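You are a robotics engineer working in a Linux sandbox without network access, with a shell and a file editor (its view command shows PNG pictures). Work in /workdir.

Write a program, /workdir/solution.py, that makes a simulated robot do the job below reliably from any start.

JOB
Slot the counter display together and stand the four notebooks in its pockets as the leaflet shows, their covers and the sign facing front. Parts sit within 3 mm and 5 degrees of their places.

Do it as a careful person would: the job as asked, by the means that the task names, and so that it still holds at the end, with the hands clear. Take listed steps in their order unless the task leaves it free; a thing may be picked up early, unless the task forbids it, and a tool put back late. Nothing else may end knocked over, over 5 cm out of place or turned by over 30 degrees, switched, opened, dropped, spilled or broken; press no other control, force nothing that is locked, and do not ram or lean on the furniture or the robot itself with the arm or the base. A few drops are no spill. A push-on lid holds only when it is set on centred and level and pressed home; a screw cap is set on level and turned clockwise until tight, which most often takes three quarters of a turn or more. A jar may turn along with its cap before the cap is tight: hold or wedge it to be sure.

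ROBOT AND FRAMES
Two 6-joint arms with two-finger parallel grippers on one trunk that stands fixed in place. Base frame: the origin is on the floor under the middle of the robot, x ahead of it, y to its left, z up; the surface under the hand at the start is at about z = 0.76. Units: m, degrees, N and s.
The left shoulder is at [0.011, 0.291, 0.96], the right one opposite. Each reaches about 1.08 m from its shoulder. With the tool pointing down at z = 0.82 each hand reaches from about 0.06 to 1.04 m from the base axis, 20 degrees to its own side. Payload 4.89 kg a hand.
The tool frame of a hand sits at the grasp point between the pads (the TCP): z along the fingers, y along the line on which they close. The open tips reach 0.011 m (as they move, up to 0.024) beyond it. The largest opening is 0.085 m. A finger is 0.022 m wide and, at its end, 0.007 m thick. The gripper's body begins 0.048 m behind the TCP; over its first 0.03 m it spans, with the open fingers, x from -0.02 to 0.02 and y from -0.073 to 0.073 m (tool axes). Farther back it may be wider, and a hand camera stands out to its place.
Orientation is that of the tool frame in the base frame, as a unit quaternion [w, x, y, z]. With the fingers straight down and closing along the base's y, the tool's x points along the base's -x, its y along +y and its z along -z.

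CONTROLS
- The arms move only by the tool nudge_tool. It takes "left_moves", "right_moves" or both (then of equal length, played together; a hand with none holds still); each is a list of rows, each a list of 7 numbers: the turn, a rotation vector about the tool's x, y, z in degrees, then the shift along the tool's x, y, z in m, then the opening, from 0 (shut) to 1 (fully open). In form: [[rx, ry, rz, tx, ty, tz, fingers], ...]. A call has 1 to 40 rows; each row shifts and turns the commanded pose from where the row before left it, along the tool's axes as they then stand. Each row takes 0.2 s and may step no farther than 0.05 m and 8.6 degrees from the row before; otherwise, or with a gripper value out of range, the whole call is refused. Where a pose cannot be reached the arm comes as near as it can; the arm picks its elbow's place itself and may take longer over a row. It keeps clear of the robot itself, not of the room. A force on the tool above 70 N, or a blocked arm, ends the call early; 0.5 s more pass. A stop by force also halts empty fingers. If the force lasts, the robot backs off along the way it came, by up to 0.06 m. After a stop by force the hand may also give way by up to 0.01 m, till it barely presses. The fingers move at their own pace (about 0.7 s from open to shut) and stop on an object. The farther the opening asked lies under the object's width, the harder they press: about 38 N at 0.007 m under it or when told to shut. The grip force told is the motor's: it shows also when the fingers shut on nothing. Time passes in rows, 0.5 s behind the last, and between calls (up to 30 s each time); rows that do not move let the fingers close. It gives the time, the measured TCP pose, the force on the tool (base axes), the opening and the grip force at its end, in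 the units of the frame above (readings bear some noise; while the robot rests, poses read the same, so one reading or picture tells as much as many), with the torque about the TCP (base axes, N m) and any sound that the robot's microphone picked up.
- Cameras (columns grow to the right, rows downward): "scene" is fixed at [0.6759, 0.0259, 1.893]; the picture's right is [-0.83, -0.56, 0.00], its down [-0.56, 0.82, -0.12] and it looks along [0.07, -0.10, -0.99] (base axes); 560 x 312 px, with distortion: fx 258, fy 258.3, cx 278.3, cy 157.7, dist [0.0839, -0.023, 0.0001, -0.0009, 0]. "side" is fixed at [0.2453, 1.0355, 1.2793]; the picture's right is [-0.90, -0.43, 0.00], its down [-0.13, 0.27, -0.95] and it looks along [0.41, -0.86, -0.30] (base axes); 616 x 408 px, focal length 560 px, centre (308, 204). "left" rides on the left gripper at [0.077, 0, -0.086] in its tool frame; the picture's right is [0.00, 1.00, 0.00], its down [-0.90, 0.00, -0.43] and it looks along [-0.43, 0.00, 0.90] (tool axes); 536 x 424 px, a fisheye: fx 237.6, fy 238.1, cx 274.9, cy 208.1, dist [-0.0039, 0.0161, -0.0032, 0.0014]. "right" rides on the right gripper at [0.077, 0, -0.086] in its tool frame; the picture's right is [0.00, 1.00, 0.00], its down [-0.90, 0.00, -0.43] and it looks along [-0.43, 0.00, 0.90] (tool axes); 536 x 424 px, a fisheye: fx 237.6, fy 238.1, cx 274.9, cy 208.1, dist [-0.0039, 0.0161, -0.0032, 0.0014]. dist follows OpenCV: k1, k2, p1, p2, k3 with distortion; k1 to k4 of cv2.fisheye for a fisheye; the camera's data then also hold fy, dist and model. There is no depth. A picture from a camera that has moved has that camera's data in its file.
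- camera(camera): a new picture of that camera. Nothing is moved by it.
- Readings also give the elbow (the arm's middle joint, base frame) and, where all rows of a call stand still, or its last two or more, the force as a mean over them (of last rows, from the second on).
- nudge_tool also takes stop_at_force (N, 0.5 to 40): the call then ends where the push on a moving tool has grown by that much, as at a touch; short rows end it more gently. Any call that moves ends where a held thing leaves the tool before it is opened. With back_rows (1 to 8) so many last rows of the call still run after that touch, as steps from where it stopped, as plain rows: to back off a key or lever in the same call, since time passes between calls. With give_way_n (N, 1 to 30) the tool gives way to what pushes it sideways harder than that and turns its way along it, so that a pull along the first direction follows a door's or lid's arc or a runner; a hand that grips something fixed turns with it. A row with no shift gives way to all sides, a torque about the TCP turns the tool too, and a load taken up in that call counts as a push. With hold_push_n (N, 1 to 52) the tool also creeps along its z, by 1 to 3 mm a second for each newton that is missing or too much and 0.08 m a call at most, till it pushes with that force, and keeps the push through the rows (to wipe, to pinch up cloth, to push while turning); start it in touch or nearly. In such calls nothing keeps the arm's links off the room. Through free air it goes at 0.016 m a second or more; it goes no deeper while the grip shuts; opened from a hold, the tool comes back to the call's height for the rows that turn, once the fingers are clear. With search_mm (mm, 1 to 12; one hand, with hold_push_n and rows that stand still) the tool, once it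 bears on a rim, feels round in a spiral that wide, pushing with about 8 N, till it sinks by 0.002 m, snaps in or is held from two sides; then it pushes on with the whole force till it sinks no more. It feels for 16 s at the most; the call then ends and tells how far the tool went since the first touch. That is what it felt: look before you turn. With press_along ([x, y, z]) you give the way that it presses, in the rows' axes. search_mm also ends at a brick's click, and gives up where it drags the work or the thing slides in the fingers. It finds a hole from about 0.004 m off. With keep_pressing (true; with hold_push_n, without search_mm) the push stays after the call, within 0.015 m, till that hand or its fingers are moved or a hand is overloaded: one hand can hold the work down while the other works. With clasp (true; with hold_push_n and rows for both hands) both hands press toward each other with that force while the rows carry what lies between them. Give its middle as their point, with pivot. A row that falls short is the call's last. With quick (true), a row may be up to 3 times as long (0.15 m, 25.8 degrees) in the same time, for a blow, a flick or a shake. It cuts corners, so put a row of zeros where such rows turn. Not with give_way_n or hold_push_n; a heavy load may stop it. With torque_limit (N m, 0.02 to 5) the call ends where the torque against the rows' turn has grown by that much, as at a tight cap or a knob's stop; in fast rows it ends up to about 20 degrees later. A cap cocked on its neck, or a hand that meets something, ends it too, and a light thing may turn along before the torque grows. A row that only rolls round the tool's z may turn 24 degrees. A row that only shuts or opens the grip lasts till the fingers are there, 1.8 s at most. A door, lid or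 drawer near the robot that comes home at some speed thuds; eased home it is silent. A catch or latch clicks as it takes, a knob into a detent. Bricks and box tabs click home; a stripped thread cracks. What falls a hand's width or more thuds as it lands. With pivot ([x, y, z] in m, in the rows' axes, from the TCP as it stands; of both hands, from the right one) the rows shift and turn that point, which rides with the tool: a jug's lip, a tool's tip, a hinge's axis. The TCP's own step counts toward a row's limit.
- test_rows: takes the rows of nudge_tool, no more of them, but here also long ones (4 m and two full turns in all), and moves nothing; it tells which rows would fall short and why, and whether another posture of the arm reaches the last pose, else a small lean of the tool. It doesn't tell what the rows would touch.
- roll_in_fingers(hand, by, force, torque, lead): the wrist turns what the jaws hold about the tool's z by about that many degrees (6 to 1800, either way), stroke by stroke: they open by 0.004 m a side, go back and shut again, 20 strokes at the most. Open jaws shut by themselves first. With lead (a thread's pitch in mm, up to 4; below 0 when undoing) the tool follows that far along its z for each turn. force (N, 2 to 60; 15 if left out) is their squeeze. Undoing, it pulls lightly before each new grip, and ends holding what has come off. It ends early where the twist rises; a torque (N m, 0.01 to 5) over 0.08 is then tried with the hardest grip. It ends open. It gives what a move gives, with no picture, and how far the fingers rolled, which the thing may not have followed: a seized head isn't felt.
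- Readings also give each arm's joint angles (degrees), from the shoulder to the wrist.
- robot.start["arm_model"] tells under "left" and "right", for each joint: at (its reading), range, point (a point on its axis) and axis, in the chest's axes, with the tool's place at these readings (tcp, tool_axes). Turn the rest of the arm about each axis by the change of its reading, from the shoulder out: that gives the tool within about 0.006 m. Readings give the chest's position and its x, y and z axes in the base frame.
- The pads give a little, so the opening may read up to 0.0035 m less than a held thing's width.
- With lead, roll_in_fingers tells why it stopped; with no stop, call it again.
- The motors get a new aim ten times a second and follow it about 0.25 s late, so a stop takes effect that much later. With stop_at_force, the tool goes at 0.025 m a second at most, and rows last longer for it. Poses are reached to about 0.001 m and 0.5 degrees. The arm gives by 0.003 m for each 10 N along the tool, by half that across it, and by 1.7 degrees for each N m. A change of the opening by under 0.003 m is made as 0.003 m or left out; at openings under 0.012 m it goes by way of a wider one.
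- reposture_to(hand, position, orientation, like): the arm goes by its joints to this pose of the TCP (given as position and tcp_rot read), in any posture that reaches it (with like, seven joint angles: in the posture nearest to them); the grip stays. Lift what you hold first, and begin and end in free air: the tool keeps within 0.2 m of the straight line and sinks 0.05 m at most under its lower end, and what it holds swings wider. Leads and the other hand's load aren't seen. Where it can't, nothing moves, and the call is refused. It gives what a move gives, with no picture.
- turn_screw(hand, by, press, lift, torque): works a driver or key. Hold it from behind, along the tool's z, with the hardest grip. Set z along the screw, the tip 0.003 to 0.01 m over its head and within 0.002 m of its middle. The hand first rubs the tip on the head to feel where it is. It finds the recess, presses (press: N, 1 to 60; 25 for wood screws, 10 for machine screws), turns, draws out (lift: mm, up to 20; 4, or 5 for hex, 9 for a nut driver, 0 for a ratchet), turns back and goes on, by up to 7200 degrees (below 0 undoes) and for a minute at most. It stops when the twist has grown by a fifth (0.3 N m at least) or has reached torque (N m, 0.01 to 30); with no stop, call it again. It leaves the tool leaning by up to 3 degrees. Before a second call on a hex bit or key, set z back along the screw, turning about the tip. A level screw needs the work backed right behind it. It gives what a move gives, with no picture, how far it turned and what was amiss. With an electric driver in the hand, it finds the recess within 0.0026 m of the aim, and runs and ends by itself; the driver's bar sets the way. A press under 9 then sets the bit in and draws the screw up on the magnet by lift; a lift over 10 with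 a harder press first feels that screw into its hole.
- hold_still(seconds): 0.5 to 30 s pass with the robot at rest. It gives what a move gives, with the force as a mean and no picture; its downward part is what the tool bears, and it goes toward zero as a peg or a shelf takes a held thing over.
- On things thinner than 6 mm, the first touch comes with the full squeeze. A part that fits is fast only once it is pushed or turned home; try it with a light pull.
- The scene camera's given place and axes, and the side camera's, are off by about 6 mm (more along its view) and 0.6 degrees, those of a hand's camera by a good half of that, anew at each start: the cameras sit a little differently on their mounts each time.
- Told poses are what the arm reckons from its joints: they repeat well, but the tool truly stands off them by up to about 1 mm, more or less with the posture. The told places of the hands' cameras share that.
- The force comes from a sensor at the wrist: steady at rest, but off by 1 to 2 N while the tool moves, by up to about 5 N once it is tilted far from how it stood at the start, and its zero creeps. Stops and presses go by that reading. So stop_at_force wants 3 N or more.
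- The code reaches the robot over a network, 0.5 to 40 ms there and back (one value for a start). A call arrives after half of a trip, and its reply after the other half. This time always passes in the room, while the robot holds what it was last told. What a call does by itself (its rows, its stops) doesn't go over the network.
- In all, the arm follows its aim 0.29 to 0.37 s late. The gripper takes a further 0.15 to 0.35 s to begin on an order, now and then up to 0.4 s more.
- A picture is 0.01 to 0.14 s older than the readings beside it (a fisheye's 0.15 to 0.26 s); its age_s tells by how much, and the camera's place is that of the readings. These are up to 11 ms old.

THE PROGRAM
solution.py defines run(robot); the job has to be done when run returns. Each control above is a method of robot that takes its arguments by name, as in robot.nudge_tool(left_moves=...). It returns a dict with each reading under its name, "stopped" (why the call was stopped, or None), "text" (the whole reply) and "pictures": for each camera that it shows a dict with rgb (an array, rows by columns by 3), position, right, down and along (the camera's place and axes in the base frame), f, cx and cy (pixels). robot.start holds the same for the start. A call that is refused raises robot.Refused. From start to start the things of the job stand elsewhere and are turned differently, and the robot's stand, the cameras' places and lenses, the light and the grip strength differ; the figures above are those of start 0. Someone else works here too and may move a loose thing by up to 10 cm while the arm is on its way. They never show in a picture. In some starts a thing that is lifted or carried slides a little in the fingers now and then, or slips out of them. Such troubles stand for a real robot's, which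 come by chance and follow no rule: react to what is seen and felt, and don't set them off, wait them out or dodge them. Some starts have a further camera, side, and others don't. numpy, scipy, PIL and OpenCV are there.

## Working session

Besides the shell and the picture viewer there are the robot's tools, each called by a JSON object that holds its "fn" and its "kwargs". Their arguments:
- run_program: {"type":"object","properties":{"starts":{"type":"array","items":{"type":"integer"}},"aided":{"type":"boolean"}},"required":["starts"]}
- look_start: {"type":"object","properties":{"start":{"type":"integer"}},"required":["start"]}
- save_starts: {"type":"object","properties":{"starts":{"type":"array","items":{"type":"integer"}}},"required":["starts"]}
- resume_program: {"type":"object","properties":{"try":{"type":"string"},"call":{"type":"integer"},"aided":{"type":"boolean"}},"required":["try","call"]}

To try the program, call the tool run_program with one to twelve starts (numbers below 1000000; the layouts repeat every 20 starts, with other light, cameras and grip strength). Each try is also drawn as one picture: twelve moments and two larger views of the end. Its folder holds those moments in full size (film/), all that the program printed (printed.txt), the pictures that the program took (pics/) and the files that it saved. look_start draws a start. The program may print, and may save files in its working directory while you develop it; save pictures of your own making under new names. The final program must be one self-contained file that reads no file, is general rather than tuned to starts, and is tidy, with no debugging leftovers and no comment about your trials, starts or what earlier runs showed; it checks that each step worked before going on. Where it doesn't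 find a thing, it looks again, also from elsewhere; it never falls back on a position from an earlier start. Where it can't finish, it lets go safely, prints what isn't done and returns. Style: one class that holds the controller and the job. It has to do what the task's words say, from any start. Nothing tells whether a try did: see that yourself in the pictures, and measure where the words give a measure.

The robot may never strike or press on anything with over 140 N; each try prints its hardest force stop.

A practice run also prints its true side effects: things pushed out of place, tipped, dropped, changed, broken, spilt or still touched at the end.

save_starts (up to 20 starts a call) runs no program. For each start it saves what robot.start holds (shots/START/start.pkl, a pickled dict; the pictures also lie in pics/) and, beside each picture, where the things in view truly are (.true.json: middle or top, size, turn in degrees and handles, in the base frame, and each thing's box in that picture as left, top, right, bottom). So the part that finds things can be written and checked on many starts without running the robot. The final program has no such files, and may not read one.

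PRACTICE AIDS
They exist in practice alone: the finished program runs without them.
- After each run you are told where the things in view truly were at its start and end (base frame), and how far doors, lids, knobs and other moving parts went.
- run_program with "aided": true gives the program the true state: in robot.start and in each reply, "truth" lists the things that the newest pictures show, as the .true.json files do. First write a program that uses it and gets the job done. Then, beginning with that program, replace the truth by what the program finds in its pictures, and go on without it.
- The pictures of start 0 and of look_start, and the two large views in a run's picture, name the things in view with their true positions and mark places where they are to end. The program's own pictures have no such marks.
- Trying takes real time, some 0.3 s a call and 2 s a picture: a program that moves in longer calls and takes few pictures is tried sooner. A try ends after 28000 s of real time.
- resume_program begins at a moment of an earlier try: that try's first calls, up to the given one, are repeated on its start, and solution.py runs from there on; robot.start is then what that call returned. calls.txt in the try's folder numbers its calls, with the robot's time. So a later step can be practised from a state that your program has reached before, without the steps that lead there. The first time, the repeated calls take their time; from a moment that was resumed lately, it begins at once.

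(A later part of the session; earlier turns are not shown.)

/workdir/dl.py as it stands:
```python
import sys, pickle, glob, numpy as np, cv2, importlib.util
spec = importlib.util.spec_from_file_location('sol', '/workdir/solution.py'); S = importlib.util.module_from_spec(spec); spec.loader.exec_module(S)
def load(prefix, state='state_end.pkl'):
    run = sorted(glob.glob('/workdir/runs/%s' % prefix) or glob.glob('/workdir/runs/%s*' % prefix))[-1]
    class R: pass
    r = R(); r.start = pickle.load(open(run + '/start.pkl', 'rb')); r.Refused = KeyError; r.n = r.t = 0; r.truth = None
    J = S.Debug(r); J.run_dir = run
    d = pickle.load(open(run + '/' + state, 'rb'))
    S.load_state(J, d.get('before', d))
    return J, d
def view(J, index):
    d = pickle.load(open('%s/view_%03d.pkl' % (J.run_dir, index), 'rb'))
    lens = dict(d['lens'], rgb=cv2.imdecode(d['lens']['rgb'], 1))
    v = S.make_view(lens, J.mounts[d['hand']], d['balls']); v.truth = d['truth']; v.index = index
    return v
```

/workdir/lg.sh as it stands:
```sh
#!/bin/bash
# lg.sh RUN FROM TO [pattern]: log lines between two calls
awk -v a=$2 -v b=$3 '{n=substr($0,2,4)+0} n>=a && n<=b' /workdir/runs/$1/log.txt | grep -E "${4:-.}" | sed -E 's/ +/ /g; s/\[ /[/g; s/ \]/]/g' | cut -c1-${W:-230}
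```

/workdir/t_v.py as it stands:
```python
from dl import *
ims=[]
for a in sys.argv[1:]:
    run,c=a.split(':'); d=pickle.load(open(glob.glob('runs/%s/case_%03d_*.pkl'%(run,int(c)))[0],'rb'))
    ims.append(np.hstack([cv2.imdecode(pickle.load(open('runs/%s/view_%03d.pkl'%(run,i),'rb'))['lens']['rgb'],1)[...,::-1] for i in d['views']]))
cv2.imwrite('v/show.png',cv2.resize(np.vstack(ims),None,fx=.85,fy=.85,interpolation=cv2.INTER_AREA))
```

{"fn": "resume_program", "kwargs": {"try": "083_start314", "call": 127, "aided": true}}

```text
start 314: the program ran to its end; ended at 1507 s after 382 calls; force stops 0; side effects: none; picture: runs/085_start314/film.png
truly, at the start (base frame, m): plywood cheek middle [0.669, -0.15, 0.816], turned -87.0 degrees; plywood cheek middle [0.671, -0.19, 0.816], turned -87.0 degrees; plywood cheek middle [0.673, -0.23, 0.816], turned -87.0 degrees; low cross panel middle [0.696, 0.349, 0.795], turned -123.0 degrees; medium cross panel middle [0.738, 0.322, 0.808], turned -123.0 degrees; tall cross panel middle [0.78, 0.295, 0.82], turned -123.0 degrees; display sign middle [0.82, 0.269, 0.881], turned -123.0 degrees; green display notebook middle [0.585, -0.343, 0.841], turned -112.0 degrees; purple display notebook middle [0.631, -0.362, 0.841], turned -112.0 degrees; red display notebook middle [0.678, -0.38, 0.841], turned -112.0 degrees; orange display notebook middle [0.724, -0.399, 0.841], turned -112.0 degrees; notebook holder middle [0.655, -0.371, 0.781], turned -112.0 degrees; cheek holder middle [0.671, -0.19, 0.773], turned -87.0 degrees; display base middle [0.75, 0.02, 0.785], turned -90.0 degrees
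truly, at the end (base frame, m): plywood cheek middle [0.75, 0.122, 0.812], turned -90.0 degrees; plywood cheek middle [0.75, 0.019, 0.812], turned -90.0 degrees; plywood cheek middle [0.75, -0.084, 0.812], turned -90.0 degrees; low cross panel middle [0.718, 0.02, 0.808], turned -90.0 degrees; medium cross panel middle [0.734, 0.02, 0.82], turned -90.0 degrees; tall cross panel middle [0.75, 0.019, 0.833], turned -90.0 degrees; display sign middle [0.78, 0.019, 0.893], turned -90.0 degrees; green display notebook middle [0.726, -0.031, 0.853], turned -90.0 degrees; purple display notebook middle [0.741, -0.031, 0.883], turned -90.0 degrees; red display notebook middle [0.725, 0.072, 0.853], turned -90.0 degrees; orange display notebook middle [0.741, 0.072, 0.883], turned -90.0 degrees; notebook holder middle [0.654, -0.371, 0.781], turned -112.0 degrees; cheek holder middle [0.671, -0.189, 0.773], turned -88.0 degrees
The display is complete.
```

```bash
cd /workdir && W=200 ./lg.sh 085_start314 120 185; cat x71.py; for s in 312 313 315 316 317; do echo == $s; W=200 ./lg.sh 083_start$s 400 9999 'straight|KNOCK|TRUE|left alone|drag' | head -60; done
```

```text
[127 0s] === MOVE middle cheek to base right x 6 z -15 lean 0 flip 0 cost 0.07
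[131 456s] hold middle cheek vs seat [6.84 -0.61 62.92] [-0.46 45.94 -0.47] | in hand [7. 0.39 2.17] [-0.25 45.91 -0.05] | holder [0.11 0.2 -0.1] [-0.01 -0.01 0.08] sup 0.82 0.85 case 1
[134 464s] hold middle cheek vs seat [-0.49 -0.35 61.54] [-0.15 -0.44 -0.15] | in hand [-0.52 -0.74 0.17] [-0.04 -0.33 -0.26] | holder [-0.16 -0.48 -0.56] [0.07 0.11 0.03] sup 0.75 0.77 case 2
[137 467s] hold middle cheek vs seat [-0.23 0.43 18.53] [0.14 -0.16 0.21] | in hand [-0.45 -0. 0.35] [0.03 -0.1 0.03] | holder [-0.37 0.02 0.6] [0. -0.12 -0.09] sup 0.74 0.81 case 3
[138 471s] lower 4 vs seat [-0.1 0.6 9.04] [0.14 -0.67 0.21] dF [0.9 -0.4 0.9]
[139 472s] send right 1 {'stop_at_force': 13.0} err [-1.47 0.51 -2.07] [-0.11 -0.23 0.01] F [-2.4 -2. 2.1] gap 4.0 []
[139 472s] lower 13 vs seat [-0.44 0.8 8.63] [0.14 -0.27 0.21] dF [-1.5 -0.7 3.6]
[141 472s] pushed middle cheek vs seat [0.07 0.73 8.98] [0.31 -0.76 0.43] | in hand [0.35 0.2 0.01] [0.21 -0.4 0.19] | holder [-0.19 0.27 -0.34] [0.05 0.1 -0.03] sup 0.69 vs truth [-1.06 0.86 -1.29] y
[146 490s] way right middle cheek z [0.21 0. -0.98] y [0. 1. 0.] tip [13.93 0. 99.9] room [30. 30. 30.]
[150 509s] send right 15 {'stop_at_force': 40} err [-0.68 0.91 -5.35] [-0.01 -0.46 -0.05] F [-3.2 -2.3 10.2] gap 0.0 []
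[150 509s] press [0. 0. -9.] [-3.53] right -3.5 d [-0.45 0.89] F [-3.2 -2.3 10.2] 
[154 517s] locate base True agree [0.89 0.66] sup [0.89 0.34 0.77] moved [0.2 -0.12 0.04] [-0.21 0. -0.14] vs truth [-1.25 0.51 -1.23] yaw -0.3 tilt 0 case 5
[154 517s] seated middle cheek False [0. 0. 0.] [0. 0. -0.] sup 0.44 vs truth [-7.28 0.5 -8.21] yaw -0.3 tilt 9 case 6
[156 521s] locate base True agree [0.88 0.7] sup [0.88 0.41 0.71] moved [0.1 -0.33 -0.39] [0.03 -0. 0.09] vs truth [-1.16 0.17 -1.61] yaw -0.2 tilt 0 case 7
[156 521s] seated middle cheek True [0.7 -1.34 0.26] [-0.39 0.16 1.7] sup 0.57 vs truth [-6.34 -0.83 -8.36] yaw 1.5 tilt 9 case 8
[156 521s] === MOVE right cheek to base right x 6 z -15 lean 0 flip 0 cost 0.07
[158 525s] locate cheek rack True agree [0.93 0.68] sup [0.77 0.81] moved [3.22 -0.48 0.2] [0.05 -0.03 0.1] vs truth [1.04 0.53 -1.1] yaw -0.6 tilt 0 case 9
[161 533s] locate cheek rack True agree [0.88 0.74] sup [0.6 0.83] moved [-0.41 0.4 1.13] [0.06 -0.03 0.01] vs truth [0.61 0.89 0.03] yaw -0.6 tilt 0 case 10
[164 539s] grip right x 6 z -15 lean 0 flip 0 gap 4.0 force 36.5 final True
[170 557s] hold right cheek vs seat [0.78 0.46 60.15] [0.04 0.31 -0.31] | in hand [0.18 0.95 -0.53] [0.09 0.23 0.01] | holder [0.09 0.47 0.72] [0.12 -0.04 0.06] sup 0.84 0.87 case 11
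[173 561s] hold right cheek vs seat [-0.29 -0.18 19.41] [0.11 0.32 -0.29] | in hand [0.15 -0.03 -0.1] [0.05 -0.04 0.05] | holder [0.21 -0.12 0.01] [-0.01 -0.05 0.04] sup 0.82 0.87 case 12
[174 563s] lower 4 vs seat [-0.3 -0.19 16.41] [0.11 0.32 -0.29] dF [0. -0.2 1.2]
[175 571s] send right 2 {'hold_push_n': 10, 'search_mm': 2.5} err [0.27 2.34 16.1] [1. 0.1 -0.48] F [0.4 -2.7 1.1] gap 4.0 stopped in row 2 (right hand): it sank and bears again, or is held from two s
[176 573s] send right 3 {'stop_at_force': 13.0} err [-0.01 -0.05 -3.] [0. -0. 0.] F [-1.5 -2.9 6.5] gap 4.0 []
[176 573s] lower 13 vs seat [-0.48 0.75 0.3] [-0.93 0.2 0.39] dF [-1.9 -0.2 5.4]
[178 573s] pushed right cheek vs seat [-0.48 0.12 0.54] [-1.07 0.24 0.22] | in hand [-0.1 -0.36 0.12] [-0.11 0.04 -0.18] | holder [-0.09 0.28 -0.07] [0.03 0. -0.01] sup 0.84 vs truth [-1.52 0.69 -0.74
[180 579s] send right 15 {'stop_at_force': 4} err [-0.21 -0.29 3.44] [-0. 0. 0.] F [-0.2 -2.4 -1.4] gap 11.9 []
[181 585s] way right right cheek z [0.21 0. -0.98] y [0. 1. 0.] tip [13.93 -103. 99.9] room [30. 30. 30.]
[185 595s] send right 12 {'stop_at_force': 40} err [-1.17 0.98 -6.36] [0.09 -0.38 0.32] F [-3.1 -3.2 9.8] gap 0.0 []
[185 595s] press [0. 0. -9.] [-2.49] right -2.5 d [-0.2 0.96] F [-3.1 -3.2 9.8] 
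def notebooks_truth(J):
    J.robot.camera(camera='scene')
    T = {t['name']: t for t in J.robot.truth}
    T = dict(J.robot.known, **T)
    b = T['tall cross panel']
    C = sorted((t['centre'] for t in J.robot.truth if t['name'] == 'plywood cheek'), key=lambda c: c[1])
    def off(p):
        t = T[p.name.replace(' ', ' display ')]
        x0 = np.interp(t['centre'][1], [c[1] for c in C], [c[0] for c in C])
        return '%s %+.1f t%s' % (p.name[0], (t['centre'][0] - x0 - p.home.pose[0, 3]) / MM - 0.25, t.get('tilt'))
    return ' '.join(off(p) for p in J.notebooks)


def knock(J, part, way):
    place = part.seat.on.pose @ part.seat.pose
    top, back = carry(place, (0, 0, part.shape.high[2])), place[:3, 1]
    plan = J.plan_drag(part, back * way * MM, [(top - aside * MM * back, MM, aside / 10) for aside in range(0, 13, 2)])
    if plan:
        J.drag(plan)


def trials(J, cases):
    for index, way in cases:
        part = J.notebooks[index]
        try:
            knock(J, part, way)
            J.park('left'); J.park('right')
            print('knocked', part.name[:3], way, notebooks_truth(J))
            astray = J.persist(J.stand_up, 'right', J.notebooks)
            J.park('left'); J.park('right')
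            print('   then', [p.name for p in astray], notebooks_truth(J))
        except J.troubles as trouble:
            print('trouble', repr(trouble))



def run(robot):
    pickle.dump({k: v for k, v in robot.start.items()}, open('start.pkl', 'wb'))
    J = Debug(Spy(robot))
    plain = J.build
    rng = np.random.default_rng(int(abs(robot.start['pictures']['scene']['position'][0]) * 1e5))
    def build():
        plain()
        a = int(rng.integers(2))
        trials(J, [(2 + a, -18), (1 - a, -14), (3 - a, 12), (a, 9)])
    J.build = build
    guarded(J)
== 312
[474 1392s] !!! drag left [742.96 20.16 979.02] [0. 0. -1.] [0. 1. 0.] [-18. -0.02 0.03] 0.001
[495 1470s] !!! drag left [721.41 19.79 980.16] [0.26 0. -0.97] [0. 1. 0.] [23.62 -0.05 -0.02] 0.0015
[504 1525s] !!! straightened purple notebook [-0.15 1.96 0.08] [6.52 0.11 0.38] vs truth [-0.08 0.04 -1.61] yaw 0.3 tilt 7
[515 1555s] !!! drag left [743.42 19.67 981.39] [0.26 0. -0.97] [0. 1. 0.] [2.78 0. -0.01] 0.0015
[525 1612s] !!! straightened purple notebook [0.69 0.88 0.13] [-2.1 -0.1 0.12] vs truth [-0.18 -0.36 -0.79] yaw 0.2 tilt 2
[535 1639s] !!! drag left [744.49 19.59 981.16] [0.26 0. -0.97] [0. 1. 0.] [1.48 -0. -0.] 0.0015
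[544 1695s] !!! straightened purple notebook [0.58 0.85 0.2] [-2.62 -0.1 0.19] vs truth [0.22 -0.43 -0.99] yaw 0.2 tilt 2
[558 1732s] !!! drag left [723.01 123.05 949.39] [0. 0. -1.] [0. 1. 0.] [-14. -0. 0.04] 0.001
[580 1804s] !!! drag left [710.11 122.49 948.63] [0. 0. -1.] [0. 1. 0.] [12.86 0.01 0.02] 0.0015
[590 1858s] !!! straightened red notebook [0.43 0.6 0.02] [5.29 0.06 0.43] vs truth [-0.06 -0.24 -1.26] yaw 0.5 tilt 6
[590 1858s] !!! drag left [742.03 19.71 981.22] [0.26 0. -0.97] [0. 1. 0.] [3.73 0. 0.] 0.0015
[598 1894s] !!! straightened purple notebook [0.58 0.6 0.2] [-1.83 -0.07 0.19] vs truth [0.06 -0.23 -0.99] yaw 0.2 tilt 1
[605 1914s] !!! drag left [744.13 19.92 981.19] [0.26 0. -0.97] [0. 1. 0.] [1.9 0. -0.] 0.0015
[614 1970s] !!! straightened purple notebook [0.47 0.68 0.14] [-2.52 -0.03 0.1] vs truth [0.11 -0.01 -0.98] yaw 0.2 tilt 2
[623 1995s] !!! drag left [744.89 19.82 981.04] [0.26 0. -0.97] [0. 1. 0.] [1.25 0. -0.] 0.0015
[634 2054s] !!! straightened purple notebook [0.53 0.58 0.09] [-2.82 -0.08 0.07] vs truth [0.45 -0.17 -1.1] yaw 0.1 tilt 3
[645 2084s] !!! drag left [736.9 123.19 981.39] [0.26 0. -0.97] [0. 1. 0.] [12. 0.01 -0.02] 0.001
[662 2146s] !!! drag left [745.35 19.43 980.89] [0.26 0. -0.97] [0. 1. 0.] [0.88 0. -0.] 0.0015
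[673 2207s] !!! straightened purple notebook [0.49 0.87 0.04] [-2.85 -0.01 -0.03] vs truth [0.82 -0.46 -1.25] yaw 0.0 tilt 3
[673 2207s] !!! drag left [747.16 121.08 981.44] [0.26 0. -0.97] [0. 1. 0.] [0. 0. -0.] 0.0015
[681 2241s] !!! straightened orange notebook [0.57 -0.87 0.66] [-4.29 0.52 0.98] vs truth [0.78 -0.19 -0.58] yaw 1.0 tilt 5
[688 2261s] !!! drag left [745.02 19.74 981.1] [0.26 0. -0.97] [0. 1. 0.] [1.12 -0. -0.] 0.0015
[697 2315s] !!! straightened purple notebook [0.52 0.45 0.26] [-2.92 -0.07 0.1] vs truth [0.42 -0.25 -1.04] yaw 0.1 tilt 3
[705 2338s] !!! drag right [711.4 20.1 950.37] [0.26 0. -0.97] [-0.97 0. -0.26] [9. 0.02 -0.01] 0.001
== 313
[451 1201s] !!! drag left [693.52 67.24 978.97] [0. 0. -1.] [0. 1. 0.] [-18. -0.11 0.03] 0.001
[469 1268s] !!! drag left [673.53 67.45 980.69] [0.26 0. -0.97] [0. 1. 0.] [22.03 0.08 -0.03] 0.0015
[478 1319s] !!! straightened purple notebook [0.62 1.58 0.17] [5.74 -0.13 0.26] vs truth [0.02 -1.72 -1.19] yaw 0.4 tilt 6
[486 1341s] !!! drag left [693.92 67.5 981.22] [0.26 0. -0.97] [0. 1. 0.] [2.12 0.01 -0.01] 0.0015
[498 1398s] !!! straightened purple notebook [0.92 0.9 0.28] [-2.35 -0.18 0.08] vs truth [0.01 -1.8 -0.95] yaw 0.3 tilt 2
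[506 1420s] !!! drag left [694.21 67.21 981.24] [0.26 0. -0.97] [0. 1. 0.] [1.82 0.01 -0.] 0.0015
[515 1471s] !!! straightened purple notebook [0.81 0.92 0.33] [-2.45 -0.16 0.2] vs truth [0.16 -2.07 -0.92] yaw 0.5 tilt 2
[525 1499s] !!! drag left [672.93 170.65 949.25] [0. 0. -1.] [0. 1. 0.] [-14. -0.07 0.04] 0.001
[541 1555s] !!! drag left [659.27 169.84 948.09] [0. 0. -1.] [0. 1. 0.] [13.62 0.08 0.02] 0.0015
[552 1608s] !!! straightened red notebook [0.32 0.29 -0.02] [5.47 0.1 0.62] vs truth [-0.68 -0.94 -1.78] yaw 1.0 tilt 7
[552 1608s] !!! drag left [693.96 67.38 980.88] [0.26 0. -0.97] [0. 1. 0.] [2.22 0.01 0.] 0.0015
[560 1642s] !!! straightened purple notebook [0.83 0.72 0.14] [-2.38 -0.19 0.01] vs truth [0.3 -1.89 -1.3] yaw 0.4 tilt 2
[570 1668s] !!! drag left [694.72 67.33 981.08] [0.26 0. -0.97] [0. 1. 0.] [1.57 0.01 0.] 0.0015
[582 1726s] !!! straightened purple notebook [1.2 0.71 0.19] [-2.64 -0.26 -0.15] vs truth [0.63 -2.02 -1.08] yaw 0.2 tilt 2
[593 1753s] !!! drag left [694.51 67.17 981.27] [0.26 0. -0.97] [0. 1. 0.] [1.89 0.01 -0.] 0.0015
[602 1804s] !!! straightened purple notebook [0.82 0.56 0.36] [-2.57 -0.1 0.12] vs truth [0.5 -2.05 -0.89] yaw 0.4 tilt 2
[613 1834s] !!! drag left [686.8 170.85 981.07] [0.26 0. -0.97] [0. 1. 0.] [12. 0.07 -0.01] 0.001
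[633 1897s] !!! drag left [695.34 67.34 980.81] [0.26 0. -0.97] [0. 1. 0.] [1.25 0.01 -0.] 0.0015
[645 1956s] !!! straightened purple notebook [0.73 0.54 0.06] [-2.83 -0.03 -0.04] vs truth [0.91 -1.77 -1.34] yaw 0.3 tilt 3
[645 1956s] !!! drag left [696.75 170.08 981.2] [0.26 0. -0.97] [0. 1. 0.] [0. 0. -0.] 0.0015
[653 1989s] !!! straightened orange notebook [-0.02 -0.92 0.75] [-4.22 0.41 0.97] vs truth [0.55 -0.54 -0.84] yaw 1.3 tilt 5
[661 2010s] !!! drag left [665.85 67.37 948.89] [0. 0. -1.] [0. 1. 0.] [9. 0.07 -0.01] 0.001
== 315
[522 1604s] !!! drag right [742.9 -32.17 978.93] [0. 0. -1.] [0. 1. 0.] [-18. 0.02 0.02] 0.001
[542 1661s] left alone green notebook [-0.55 1.09 -0.09] [4.5 0.03 0.3] vs truth [-0.27 0.64 -1.88] yaw 0.1 tilt 6
[542 1661s] !!! drag right [721.06 -31.33 979.71] [0.26 0. -0.97] [0. 1. 0.] [23.94 -0.1 0.02] 0.0015
[551 1698s] !!! straightened purple notebook [-0.2 1. -0.09] [6.27 -0.19 -0.22] vs truth [0.37 -0.5 -2.08] yaw -0.5 tilt 7
[557 1712s] !!! drag right [716.63 -31.64 948.45] [0. 0. -1.] [0. 1. 0.] [10.19 -0.04 -0.01] 0.0015
[566 1750s] !!! straightened green notebook [-0.48 1. -0.08] [4.4 0.04 0.24] vs truth [-0.82 0.49 -1.55] yaw 0.0 tilt 5
[566 1750s] !!! drag right [743.01 -31.63 981.07] [0.26 0. -0.97] [0. 1. 0.] [2.57 -0.01 -0.] 0.0015
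[574 1781s] !!! straightened purple notebook [-0.68 0.52 0.22] [-2.32 0.06 0.21] vs truth [0.27 -0.45 -1.11] yaw -0.0 tilt 2
[580 1794s] !!! drag right [743.6 -31.78 980.97] [0.26 0. -0.97] [0. 1. 0.] [2.35 -0.01 -0.] 0.0015
[591 1835s] !!! straightened purple notebook [-0.41 0.62 0.25] [-2.37 -0.01 0.18] vs truth [-0.29 -0.7 -1.2] yaw 0.0 tilt 2
[599 1854s] !!! drag left [723.42 71.11 948.89] [0. 0. -1.] [0. 1. 0.] [-14. 0.03 0.02] 0.001
[617 1919s] !!! drag left [709.36 71.64 948.22] [0. 0. -1.] [0. 1. 0.] [13.62 -0.01 0.02] 0.0015
[627 1973s] !!! straightened red notebook [-0.63 0.69 0.03] [5.62 -0. 0.7] vs truth [-0.41 -0.19 -1.63] yaw 0.7 tilt 6
[627 1973s] !!! drag right [742.7 -31.64 980.58] [0.26 0. -0.97] [0. 1. 0.] [2.89 -0. 0.] 0.0015
[637 2028s] !!! straightened purple notebook [-0.33 0.51 -0.08] [-2.2 -0.01 -0.03] vs truth [0.25 0.48 -1.61] yaw -0.1 tilt 2
[643 2042s] !!! drag right [743.77 -31.97 980.81] [0.26 0. -0.97] [0. 1. 0.] [2.35 -0.01 0.] 0.0015
[652 2079s] !!! straightened purple notebook [-0.24 0.53 0.14] [-2.4 -0.02 -0.02] vs truth [0.99 0.12 -1.37] yaw -0.2 tilt 2
[658 2092s] !!! drag right [744.1 -31.8 980.92] [0.26 0. -0.97] [0. 1. 0.] [2.19 -0. -0.] 0.0015
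[667 2130s] !!! straightened purple notebook [-0.39 0.3 0.23] [-2.56 0.04 0.2] vs truth [0.08 0.38 -1.24] yaw 0.1 tilt 2
[675 2148s] !!! drag left [737.48 70.95 981.02] [0.26 0. -0.97] [0. 1. 0.] [12. -0.03 -0.01] 0.001
[693 2213s] !!! drag right [745.14 -31.62 980.6] [0.26 0. -0.97] [0. 1. 0.] [1.24 -0. -0.] 0.0015
[702 2250s] !!! straightened purple notebook [-0.3 0.52 0.08] [-2.84 0. -0.06] vs truth [0.69 -0.52 -1.54] yaw -0.1 tilt 3
[702 2250s] !!! drag left [747.58 71.16 980.97] [0.26 0. -0.97] [0. 1. 0.] [0. -0. -0.] 0.0015
[715 2310s] !!! straightened orange notebook [-0.78 -0.96 0.57] [-4.35 0.31 0.81] vs truth [1.22 0.61 -1.05] yaw 0.7 tilt 5
[723 2331s] !!! drag left [709.52 -32.02 950.35] [0.26 0. -0.97] [0.97 0. 0.26] [9. -0.01 -0.01] 0.001
== 316
[514 1394s] !!! drag left [837.25 17.97 980.46] [0.26 0. -0.97] [0. 1. 0.] [-18. -0.13 0.04] 0.001
[532 1470s] !!! drag left [843.56 17.72 980.84] [0.26 0. -0.97] [0. 1. 0.] [2.61 0.01 -0.01] 0.0015
[543 1532s] !!! straightened purple notebook [-0.08 0.03 0.51] [-2.5 0.04 0.36] vs truth [0.43 -0.24 -1.32] yaw 0.6 tilt 3
[552 1558s] !!! drag left [844.87 17.9 980.76] [0.26 0. -0.97] [0. 1. 0.] [1.4 0.01 -0.] 0.0015
[561 1617s] !!! straightened purple notebook [0.06 -0.27 0.44] [-3.09 -0. 0.07] vs truth [0.01 -0.11 -1.37] yaw 0.4 tilt 3
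[571 1645s] !!! drag left [818.77 121.11 949.72] [0.26 0. -0.97] [0.97 0. 0.26] [-14. -0.08 0.03] 0.001
[589 1713s] !!! drag left [811.54 121.23 947.75] [0. 0. -1.] [0. 1. 0.] [11.29 0.07 0.] 0.0015
[599 1771s] !!! straightened red notebook [0.21 0.93 -0.24] [4.8 -0.22 0.13] vs truth [-0.33 0.13 -2.2] yaw 0.5 tilt 5
[607 1794s] !!! drag left [836.82 120.94 980.52] [0.26 0. -0.97] [0. 1. 0.] [12. 0.09 -0.] 0.001
[627 1866s] !!! drag left [846.83 121.19 980.92] [0.26 0. -0.97] [0. 1. 0.] [0. 0. -0.] 0.0015
[639 1928s] !!! straightened orange notebook [-1.27 -0.99 0.78] [-4.17 0.46 1.13] vs truth [0.7 0.77 -1.12] yaw 1.4 tilt 5
[648 1953s] !!! drag right [811.44 17.82 949.56] [0.26 0. -0.97] [-0.97 0. -0.26] [9. 0.05 -0.01] 0.001
== 317
[454 1256s] !!! drag left [693.11 68.14 978.66] [0. 0. -1.] [0. 1. 0.] [-18. -0.01 0.05] 0.001
[472 1325s] !!! drag left [672.8 67.45 979.58] [0.26 0. -0.97] [0. 1. 0.] [22.29 -0.07 -0.04] 0.0015
[482 1379s] !!! straightened purple notebook [0.97 0.9 -0.27] [5.58 -0.1 0.1] vs truth [0.05 0.36 -2.33] yaw -0.1 tilt 6
[493 1409s] !!! drag left [692.72 67.05 980.72] [0.26 0. -0.97] [0. 1. 0.] [2.87 -0.01 -0.01] 0.0015
[505 1468s] !!! straightened purple notebook [1.32 0.19 0.39] [-2.33 -0.08 0.02] vs truth [-0.18 -0.01 -1.45] yaw -0.1 tilt 2
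[515 1496s] !!! drag left [693.49 66.78 980.83] [0.26 0. -0.97] [0. 1. 0.] [2.37 -0. -0.01] 0.0015
[526 1553s] !!! straightened purple notebook [1.25 0.5 0.42] [-2.41 0.03 0.1] vs truth [-0.52 -0.16 -1.34] yaw -0.0 tilt 2
[534 1576s] !!! drag left [673.14 170.92 948.55] [0. 0. -1.] [0. 1. 0.] [-14. -0.02 0.04] 0.001
[553 1641s] !!! drag left [659.47 170.58 947.53] [0. 0. -1.] [0. 1. 0.] [13.79 0.02 0.01] 0.0015
[563 1693s] !!! straightened red notebook [0.66 0.91 0.22] [5.78 -0.04 0.71] vs truth [-0.14 0.7 -2.31] yaw 0.8 tilt 6
[570 1713s] !!! drag left [686.64 171.44 980.24] [0.26 0. -0.97] [0. 1. 0.] [12. 0.03 -0.01] 0.001
[590 1779s] !!! drag left [697.47 171.33 980.74] [0.26 0. -0.97] [0. 1. 0.] [0. 0. -0.] 0.0015
[601 1834s] !!! straightened orange notebook [-0.99 -0.98 0.79] [-4.31 0.45 0.86] vs truth [1.09 0.93 -1.27] yaw 0.9 tilt 5
[607 1851s] !!! drag right [661.64 68.1 949.4] [0.26 0. -0.97] [-0.97 0. -0.26] [9. 0.02 -0.01] 0.001
```

```bash
cd /workdir && W=220 ./lg.sh 085_start314 185 300 | cut -c1-220 | head -70; python3 t_v.py 085_start314:6 085_start314:8; cat t_seat.py | head -40
```

```text
[185 595s] send right 12 {'stop_at_force': 40} err [-1.17 0.98 -6.36] [0.09 -0.38 0.32] F [-3.1 -3.2 9.8] gap 0.0 []
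[185 595s] press [0. 0. -9.] [-2.49] right -2.5 d [-0.2 0.96] F [-3.1 -3.2 9.8] 
[189 602s] locate base True agree [0.9 0.56] sup [0.83 0.27 0.76 0.79] moved [0.17 0.3 -0.08] [-0.15 0.07 -0.05] vs truth [-0.77 1.13 -1.03] yaw -0.2 tilt 0 case 14
[189 602s] seated right cheek True [0.37 0.07 0.01] [-0.85 -0.2 0.26] sup 0.75 vs truth [-1.09 0.77 -0.96] yaw 0.0 tilt 1 case 15
[189 602s] === MOVE low panel to base left x -20 z 0 lean 0 flip 1 cost 0.38
[192 611s] locate panel rack True agree [0.9 0.77] sup [0.66 0.92 0.8 0.87 0.79] moved [-0.56 -0.03 -1.4] [0.03 0.13 -0.07] vs truth [0.43 -0.09 -1.04] yaw -0.3 tilt 0 case 16
[196 622s] locate panel rack True agree [0.95 0.76] sup [0.65 0.89 0.88 0.86 0.] moved [-0.12 -0.59 0.53] [0.19 -0. -0.01] vs truth [-0.04 0.35 -0.51] yaw -0.3 tilt 0 case 17
[199 628s] grip left x -20 z 0 lean 0 flip 1 gap 4.0 force 35.6 final True
[204 646s] hold low panel vs seat [-0.81 -1.42 91.86] [-0.16 0.53 -0.42] | in hand [0.62 0.22 0.4] [0.02 0.27 -0.31] | holder [1.2 -1.18 0.11] [-0.05 -0.04 -0.01] sup 0.89 0.90 case 18
[207 650s] hold low panel vs seat [-0.18 0.09 49.53] [0.01 -0.08 0.06] | in hand [-0.32 0.11 0.11] [-0.07 -0.12 0.03] | holder [-0.14 0.53 0.37] [0.01 0.07 0.04] sup 0.89 0.84 case 19
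[208 653s] lower 4 vs seat [-0.11 0.06 36.94] [0.09 0.16 0.06] dF [0.2 -0.9 -0.3]
[211 663s] send left 11 {'stop_at_force': 13.0} err [-0.57 0.2 -2.69] [-0.02 0.57 0.09] F [-2.6 -0.2 8.7] gap 4.0 []
[211 663s] lower 13 vs seat [0.27 -0.38 0.31] [0.01 -0.57 -0.11] dF [-1.6 1.2 6.5]
[213 663s] pushed low panel vs seat [-0.36 -0.35 1.39] [-0.07 0.48 0.05] | in hand [-0.31 0.09 1.17] [0. 1.08 0.07] | holder [0.09 -0.35 0.14] [0.03 -0.09 -0.09] sup 0.93 vs truth [-0.12 0.28 0.54] yaw -0.2 tilt 0 case 2
[215 670s] send left 13 {'stop_at_force': 4} err [0.28 -0.4 3.96] [-0.25 -0.13 0.18] F [-0.3 0.1 -1.1] gap 11.9 []
[216 674s] way left low panel z [0. 0. -1.] y [0.87 0.5 0.] tip [-32. 92. 75.] room [14.22 14.15 6.79]
[218 684s] way right low panel z [0. 0.21 -0.98] y [0.87 0.48 0.11] tip [-32. -112.47 74.9] room [27.06 21.37 7.03]
[222 711s] send left 12 {'stop_at_force': 40} err [-0. 0.57 -8.79] [-0.11 -0.11 -0.01] F [-1.9 0.5 18.3] gap 0.0 []
[222 711s] send right 12 {'stop_at_force': 40} err [0.91 1.42 -8.07] [-0.32 -0.38 -0.06] F [0.3 -3.9 15.6] gap 0.0 []
[222 711s] press [0. 0. -9.] [-0.21 -0.75] left -0.2 d [0.47 0.28] F [-1.9 0.5 18.3] right -0.7 d [0.76 -0.22] F [0.3 -3.9 15.6] 
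[224 715s] === MOVE medium panel to base left x -20 z 3 lean 0 flip 1 cost 0.70
[228 734s] locate panel rack True agree [0.87 0.73] sup [0.72 0.89 0.83 0.57] moved [-0.42 0.76 -0.55] [-0.13 0.1 0.07] vs truth [0.85 0.25 -1.06] yaw -0.2 tilt 0 case 21
[231 742s] locate panel rack True agree [0.88 0.76] sup [0.69 0.81 0.87 0.55] moved [0.03 -0.41 0.38] [0.11 -0.14 -0.13] vs truth [0.49 0.49 -0.68] yaw -0.3 tilt 0 case 22
[234 748s] grip left x -20 z 3 lean 0 flip 1 gap 4.0 force 35.4 final True
[240 768s] hold medium panel vs seat [1.59 -0.32 104.09] [-0.02 0.2 -0.52] | in hand [1.37 0.34 0.23] [-0.08 0.02 -0.08] | holder [0.19 0.14 -0.31] [-0.04 0.01 0.05] sup 0.91 0.85 case 23
[243 771s] hold medium panel vs seat [-0.79 0.08 61.45] [0.04 0.3 -0.02] | in hand [-0.22 0.05 -0.14] [0.09 -0.06 -0.] | holder [-0.12 0.09 0.06] [0.01 -0.02 -0.02] sup 0.90 0.82 case 24
[244 775s] lower 4 vs seat [-0.68 0.04 52.47] [-0.04 0.22 -0.02] dF [-0.1 -0.2 0.5]
[247 785s] lower 13 vs seat [5.2 -0. 18.08] [0.29 -0.59 0.06] dF [0.2 0.3 -4.4]
[249 785s] pushed medium panel vs seat [0.01 -0.12 17.05] [0.47 4.09 -0.07] | in hand [-5.26 -0.2 -0.49] [0.01 4.72 -0.15] | holder [-0.2 0.09 0.43] [0.04 0.17 0.] sup 0.89 vs truth [0.77 0.49 -0.14] yaw -0.3 tilt 4 case
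[250 787s] send left 5 {'stop_at_force': 13} err [2.95 0.21 -0.87] [0.16 -0.52 0.02] F [-0.9 1.4 2.5] gap 4.0 []
[250 787s] !!! set_right medium panel [-0.9 1.4 2.5]
[251 790s] lower 13 vs seat [2.96 0.22 4.1] [0.32 -0.13 0.08] dF [-0.7 -1.9 -0.6]
[253 790s] pushed medium panel vs seat [0.72 0.9 3.63] [0.53 1.68 -0.03] | in hand [-2.1 0.81 -0.54] [0.22 1.88 -0.1] | holder [0.13 -0.11 -0.06] [0.07 -0.01 0.01] sup 0.89 vs truth [0.86 0.27 -0.54] yaw -0.2 tilt 2 case
[257 803s] way left medium panel z [-0. 0. -1.] y [-0.5 0.87 0.] tip [-16. 92. 100.] room [23.66 20.59 12.97]
[259 809s] way right medium panel z [-0. 0.21 -0.98] y [0. 0.98 0.21] tip [-16. -112.47 99.9] room [30. 21.4 12.13]
[263 836s] send left 13 {'stop_at_force': 40} err [-1.41 1.34 -8.46] [-0.05 -0.27 0.24] F [-2.3 5. 15.6] gap 0.0 []
[263 836s] send right 13 {'stop_at_force': 40} err [-0.15 2.59 -8.01] [-0.41 -0.25 -0.02] F [-2.2 -1.6 15.9] gap 0.0 []
[263 836s] press [0. 0. -9.] [-0.54 -0.81] left -0.5 d [0.56 1.85] F [-2.3 5. 15.6] right -0.8 d [0.16 0.85] F [-2.2 -1.6 15.9] 
[265 840s] === MOVE sign to panel rack left x 0 z 0 lean 0 flip 1 cost 0.23
[269 854s] locate panel rack True agree [0.78 0.74] sup [0.84 0.79 0.69] moved [0.1 0.91 -0.14] [-0.2 -0.03 0.08] vs truth [1.25 -0.11 -0.82] yaw -0.3 tilt 0 case 27
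[272 862s] locate panel rack True agree [0.74 0.74] sup [0.81 0.77 0.67] moved [0.07 -0.47 -0.02] [-0.07 -0.02 0.06] vs truth [0.84 0.08 -0.84] yaw -0.2 tilt 0 case 28
[275 868s] grip left x 0 z 0 lean 0 flip 1 gap 4.0 force 35.7 final True
[281 893s] hold sign vs seat [0.44 0.15 68.65] [-0.16 -0.03 0.13] | in hand [0.99 -0.02 0.63] [-0.03 0.11 -0.22] | holder [0.29 0.42 -0.39] [0.13 0.06 -0.02] sup 0.91 0.85 case 29
[284 896s] hold sign vs seat [0.36 -0.78 25.] [-0.28 0.11 0.31] | in hand [-0.59 0.26 -0.05] [-0.06 0.08 -0.03] | holder [-0.15 0.22 0.57] [0.05 -0.06 -0.22] sup 0.90 0.82 case 30
[287 898s] hold sign vs seat [0.64 -1.5 25.68] [-0.11 0.02 -0.34] | in hand [0.9 -0.22 0.1] [0.06 -0.02 0.02] | holder [0.12 -0.1 -0.52] [-0.1 0.07 0.16] sup 0.88 0.79 case 31
[290 900s] hold sign vs seat [-0.38 -0.3 24.38] [-0.2 0.06 -0.2] | in hand [-0.18 0.09 0.43] [-0.04 -0. -0.] | holder [0.07 0.06 0.5] [0.06 -0.05 -0.14] sup 0.90 0.80 case 32
[291 904s] lower 4 vs seat [-0.69 -0.39 12.58] [-0.2 0.06 -0.2] dF [0.2 -0.6 -0.2]
[292 906s] lower 4 vs seat [-1.15 -0.26 1.18] [-0.25 0.22 -0.2] dF [0.4 -0.5 1.7]
[296 911s] seated sign True [-0.79 -0.51 0.8] [-0.11 0.1 0.1] sup 0.92 vs truth [-0.02 -0.3 -0.38] yaw -0.2 tilt 0 case 33
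[296 911s] === MOVE tall panel to base left x 0 z 3 lean 0 flip 1 cost 0.63
from dl import *
k,n=int(sys.argv[1]),int(sys.argv[2])
files=[f for p in sys.argv[3:] for f in sorted(glob.glob('runs/%s*/case_*_seated.pkl'%p))]
for f in files[k::n]:
    try: J,d=load(f.split('/')[1],f.split('/')[2])
    except Exception as e: print(f,'ERR',e); continue
    views=[view(J,i) for i in d['views']]
    part=[p for p in J.parts if p.name==d['body']][0]
    T=views[-1].truth
    if not T: continue
    J.robot.truth=T
    r=S.DisplayBuilder.seated(J,views,part)
    est=getattr(J,'last',None)
    key=part.name.split()
    t=[t for t in T if key[-1] in t['name'] and key[0] in t['name'] and 'holder' not in t['name']]
    place=part.seat.on.pose@part.seat.pose@part.middle
    off=(np.array(t[0]['centre'])-place[:3,3])/S.MM-(0,0,1.2) if t else np.full(3,np.nan)
    print(f.split('/')[1],f.split('/')[2][5:8],part.name,part.seat.on.name,len(views),'OK' if r else 'NO','true',off.round(1),'%.1f'%np.linalg.norm(off),'tilt',t and t[0].get('tilt'),'est',est,'sup %.2f'%part.support,flush=True)
```

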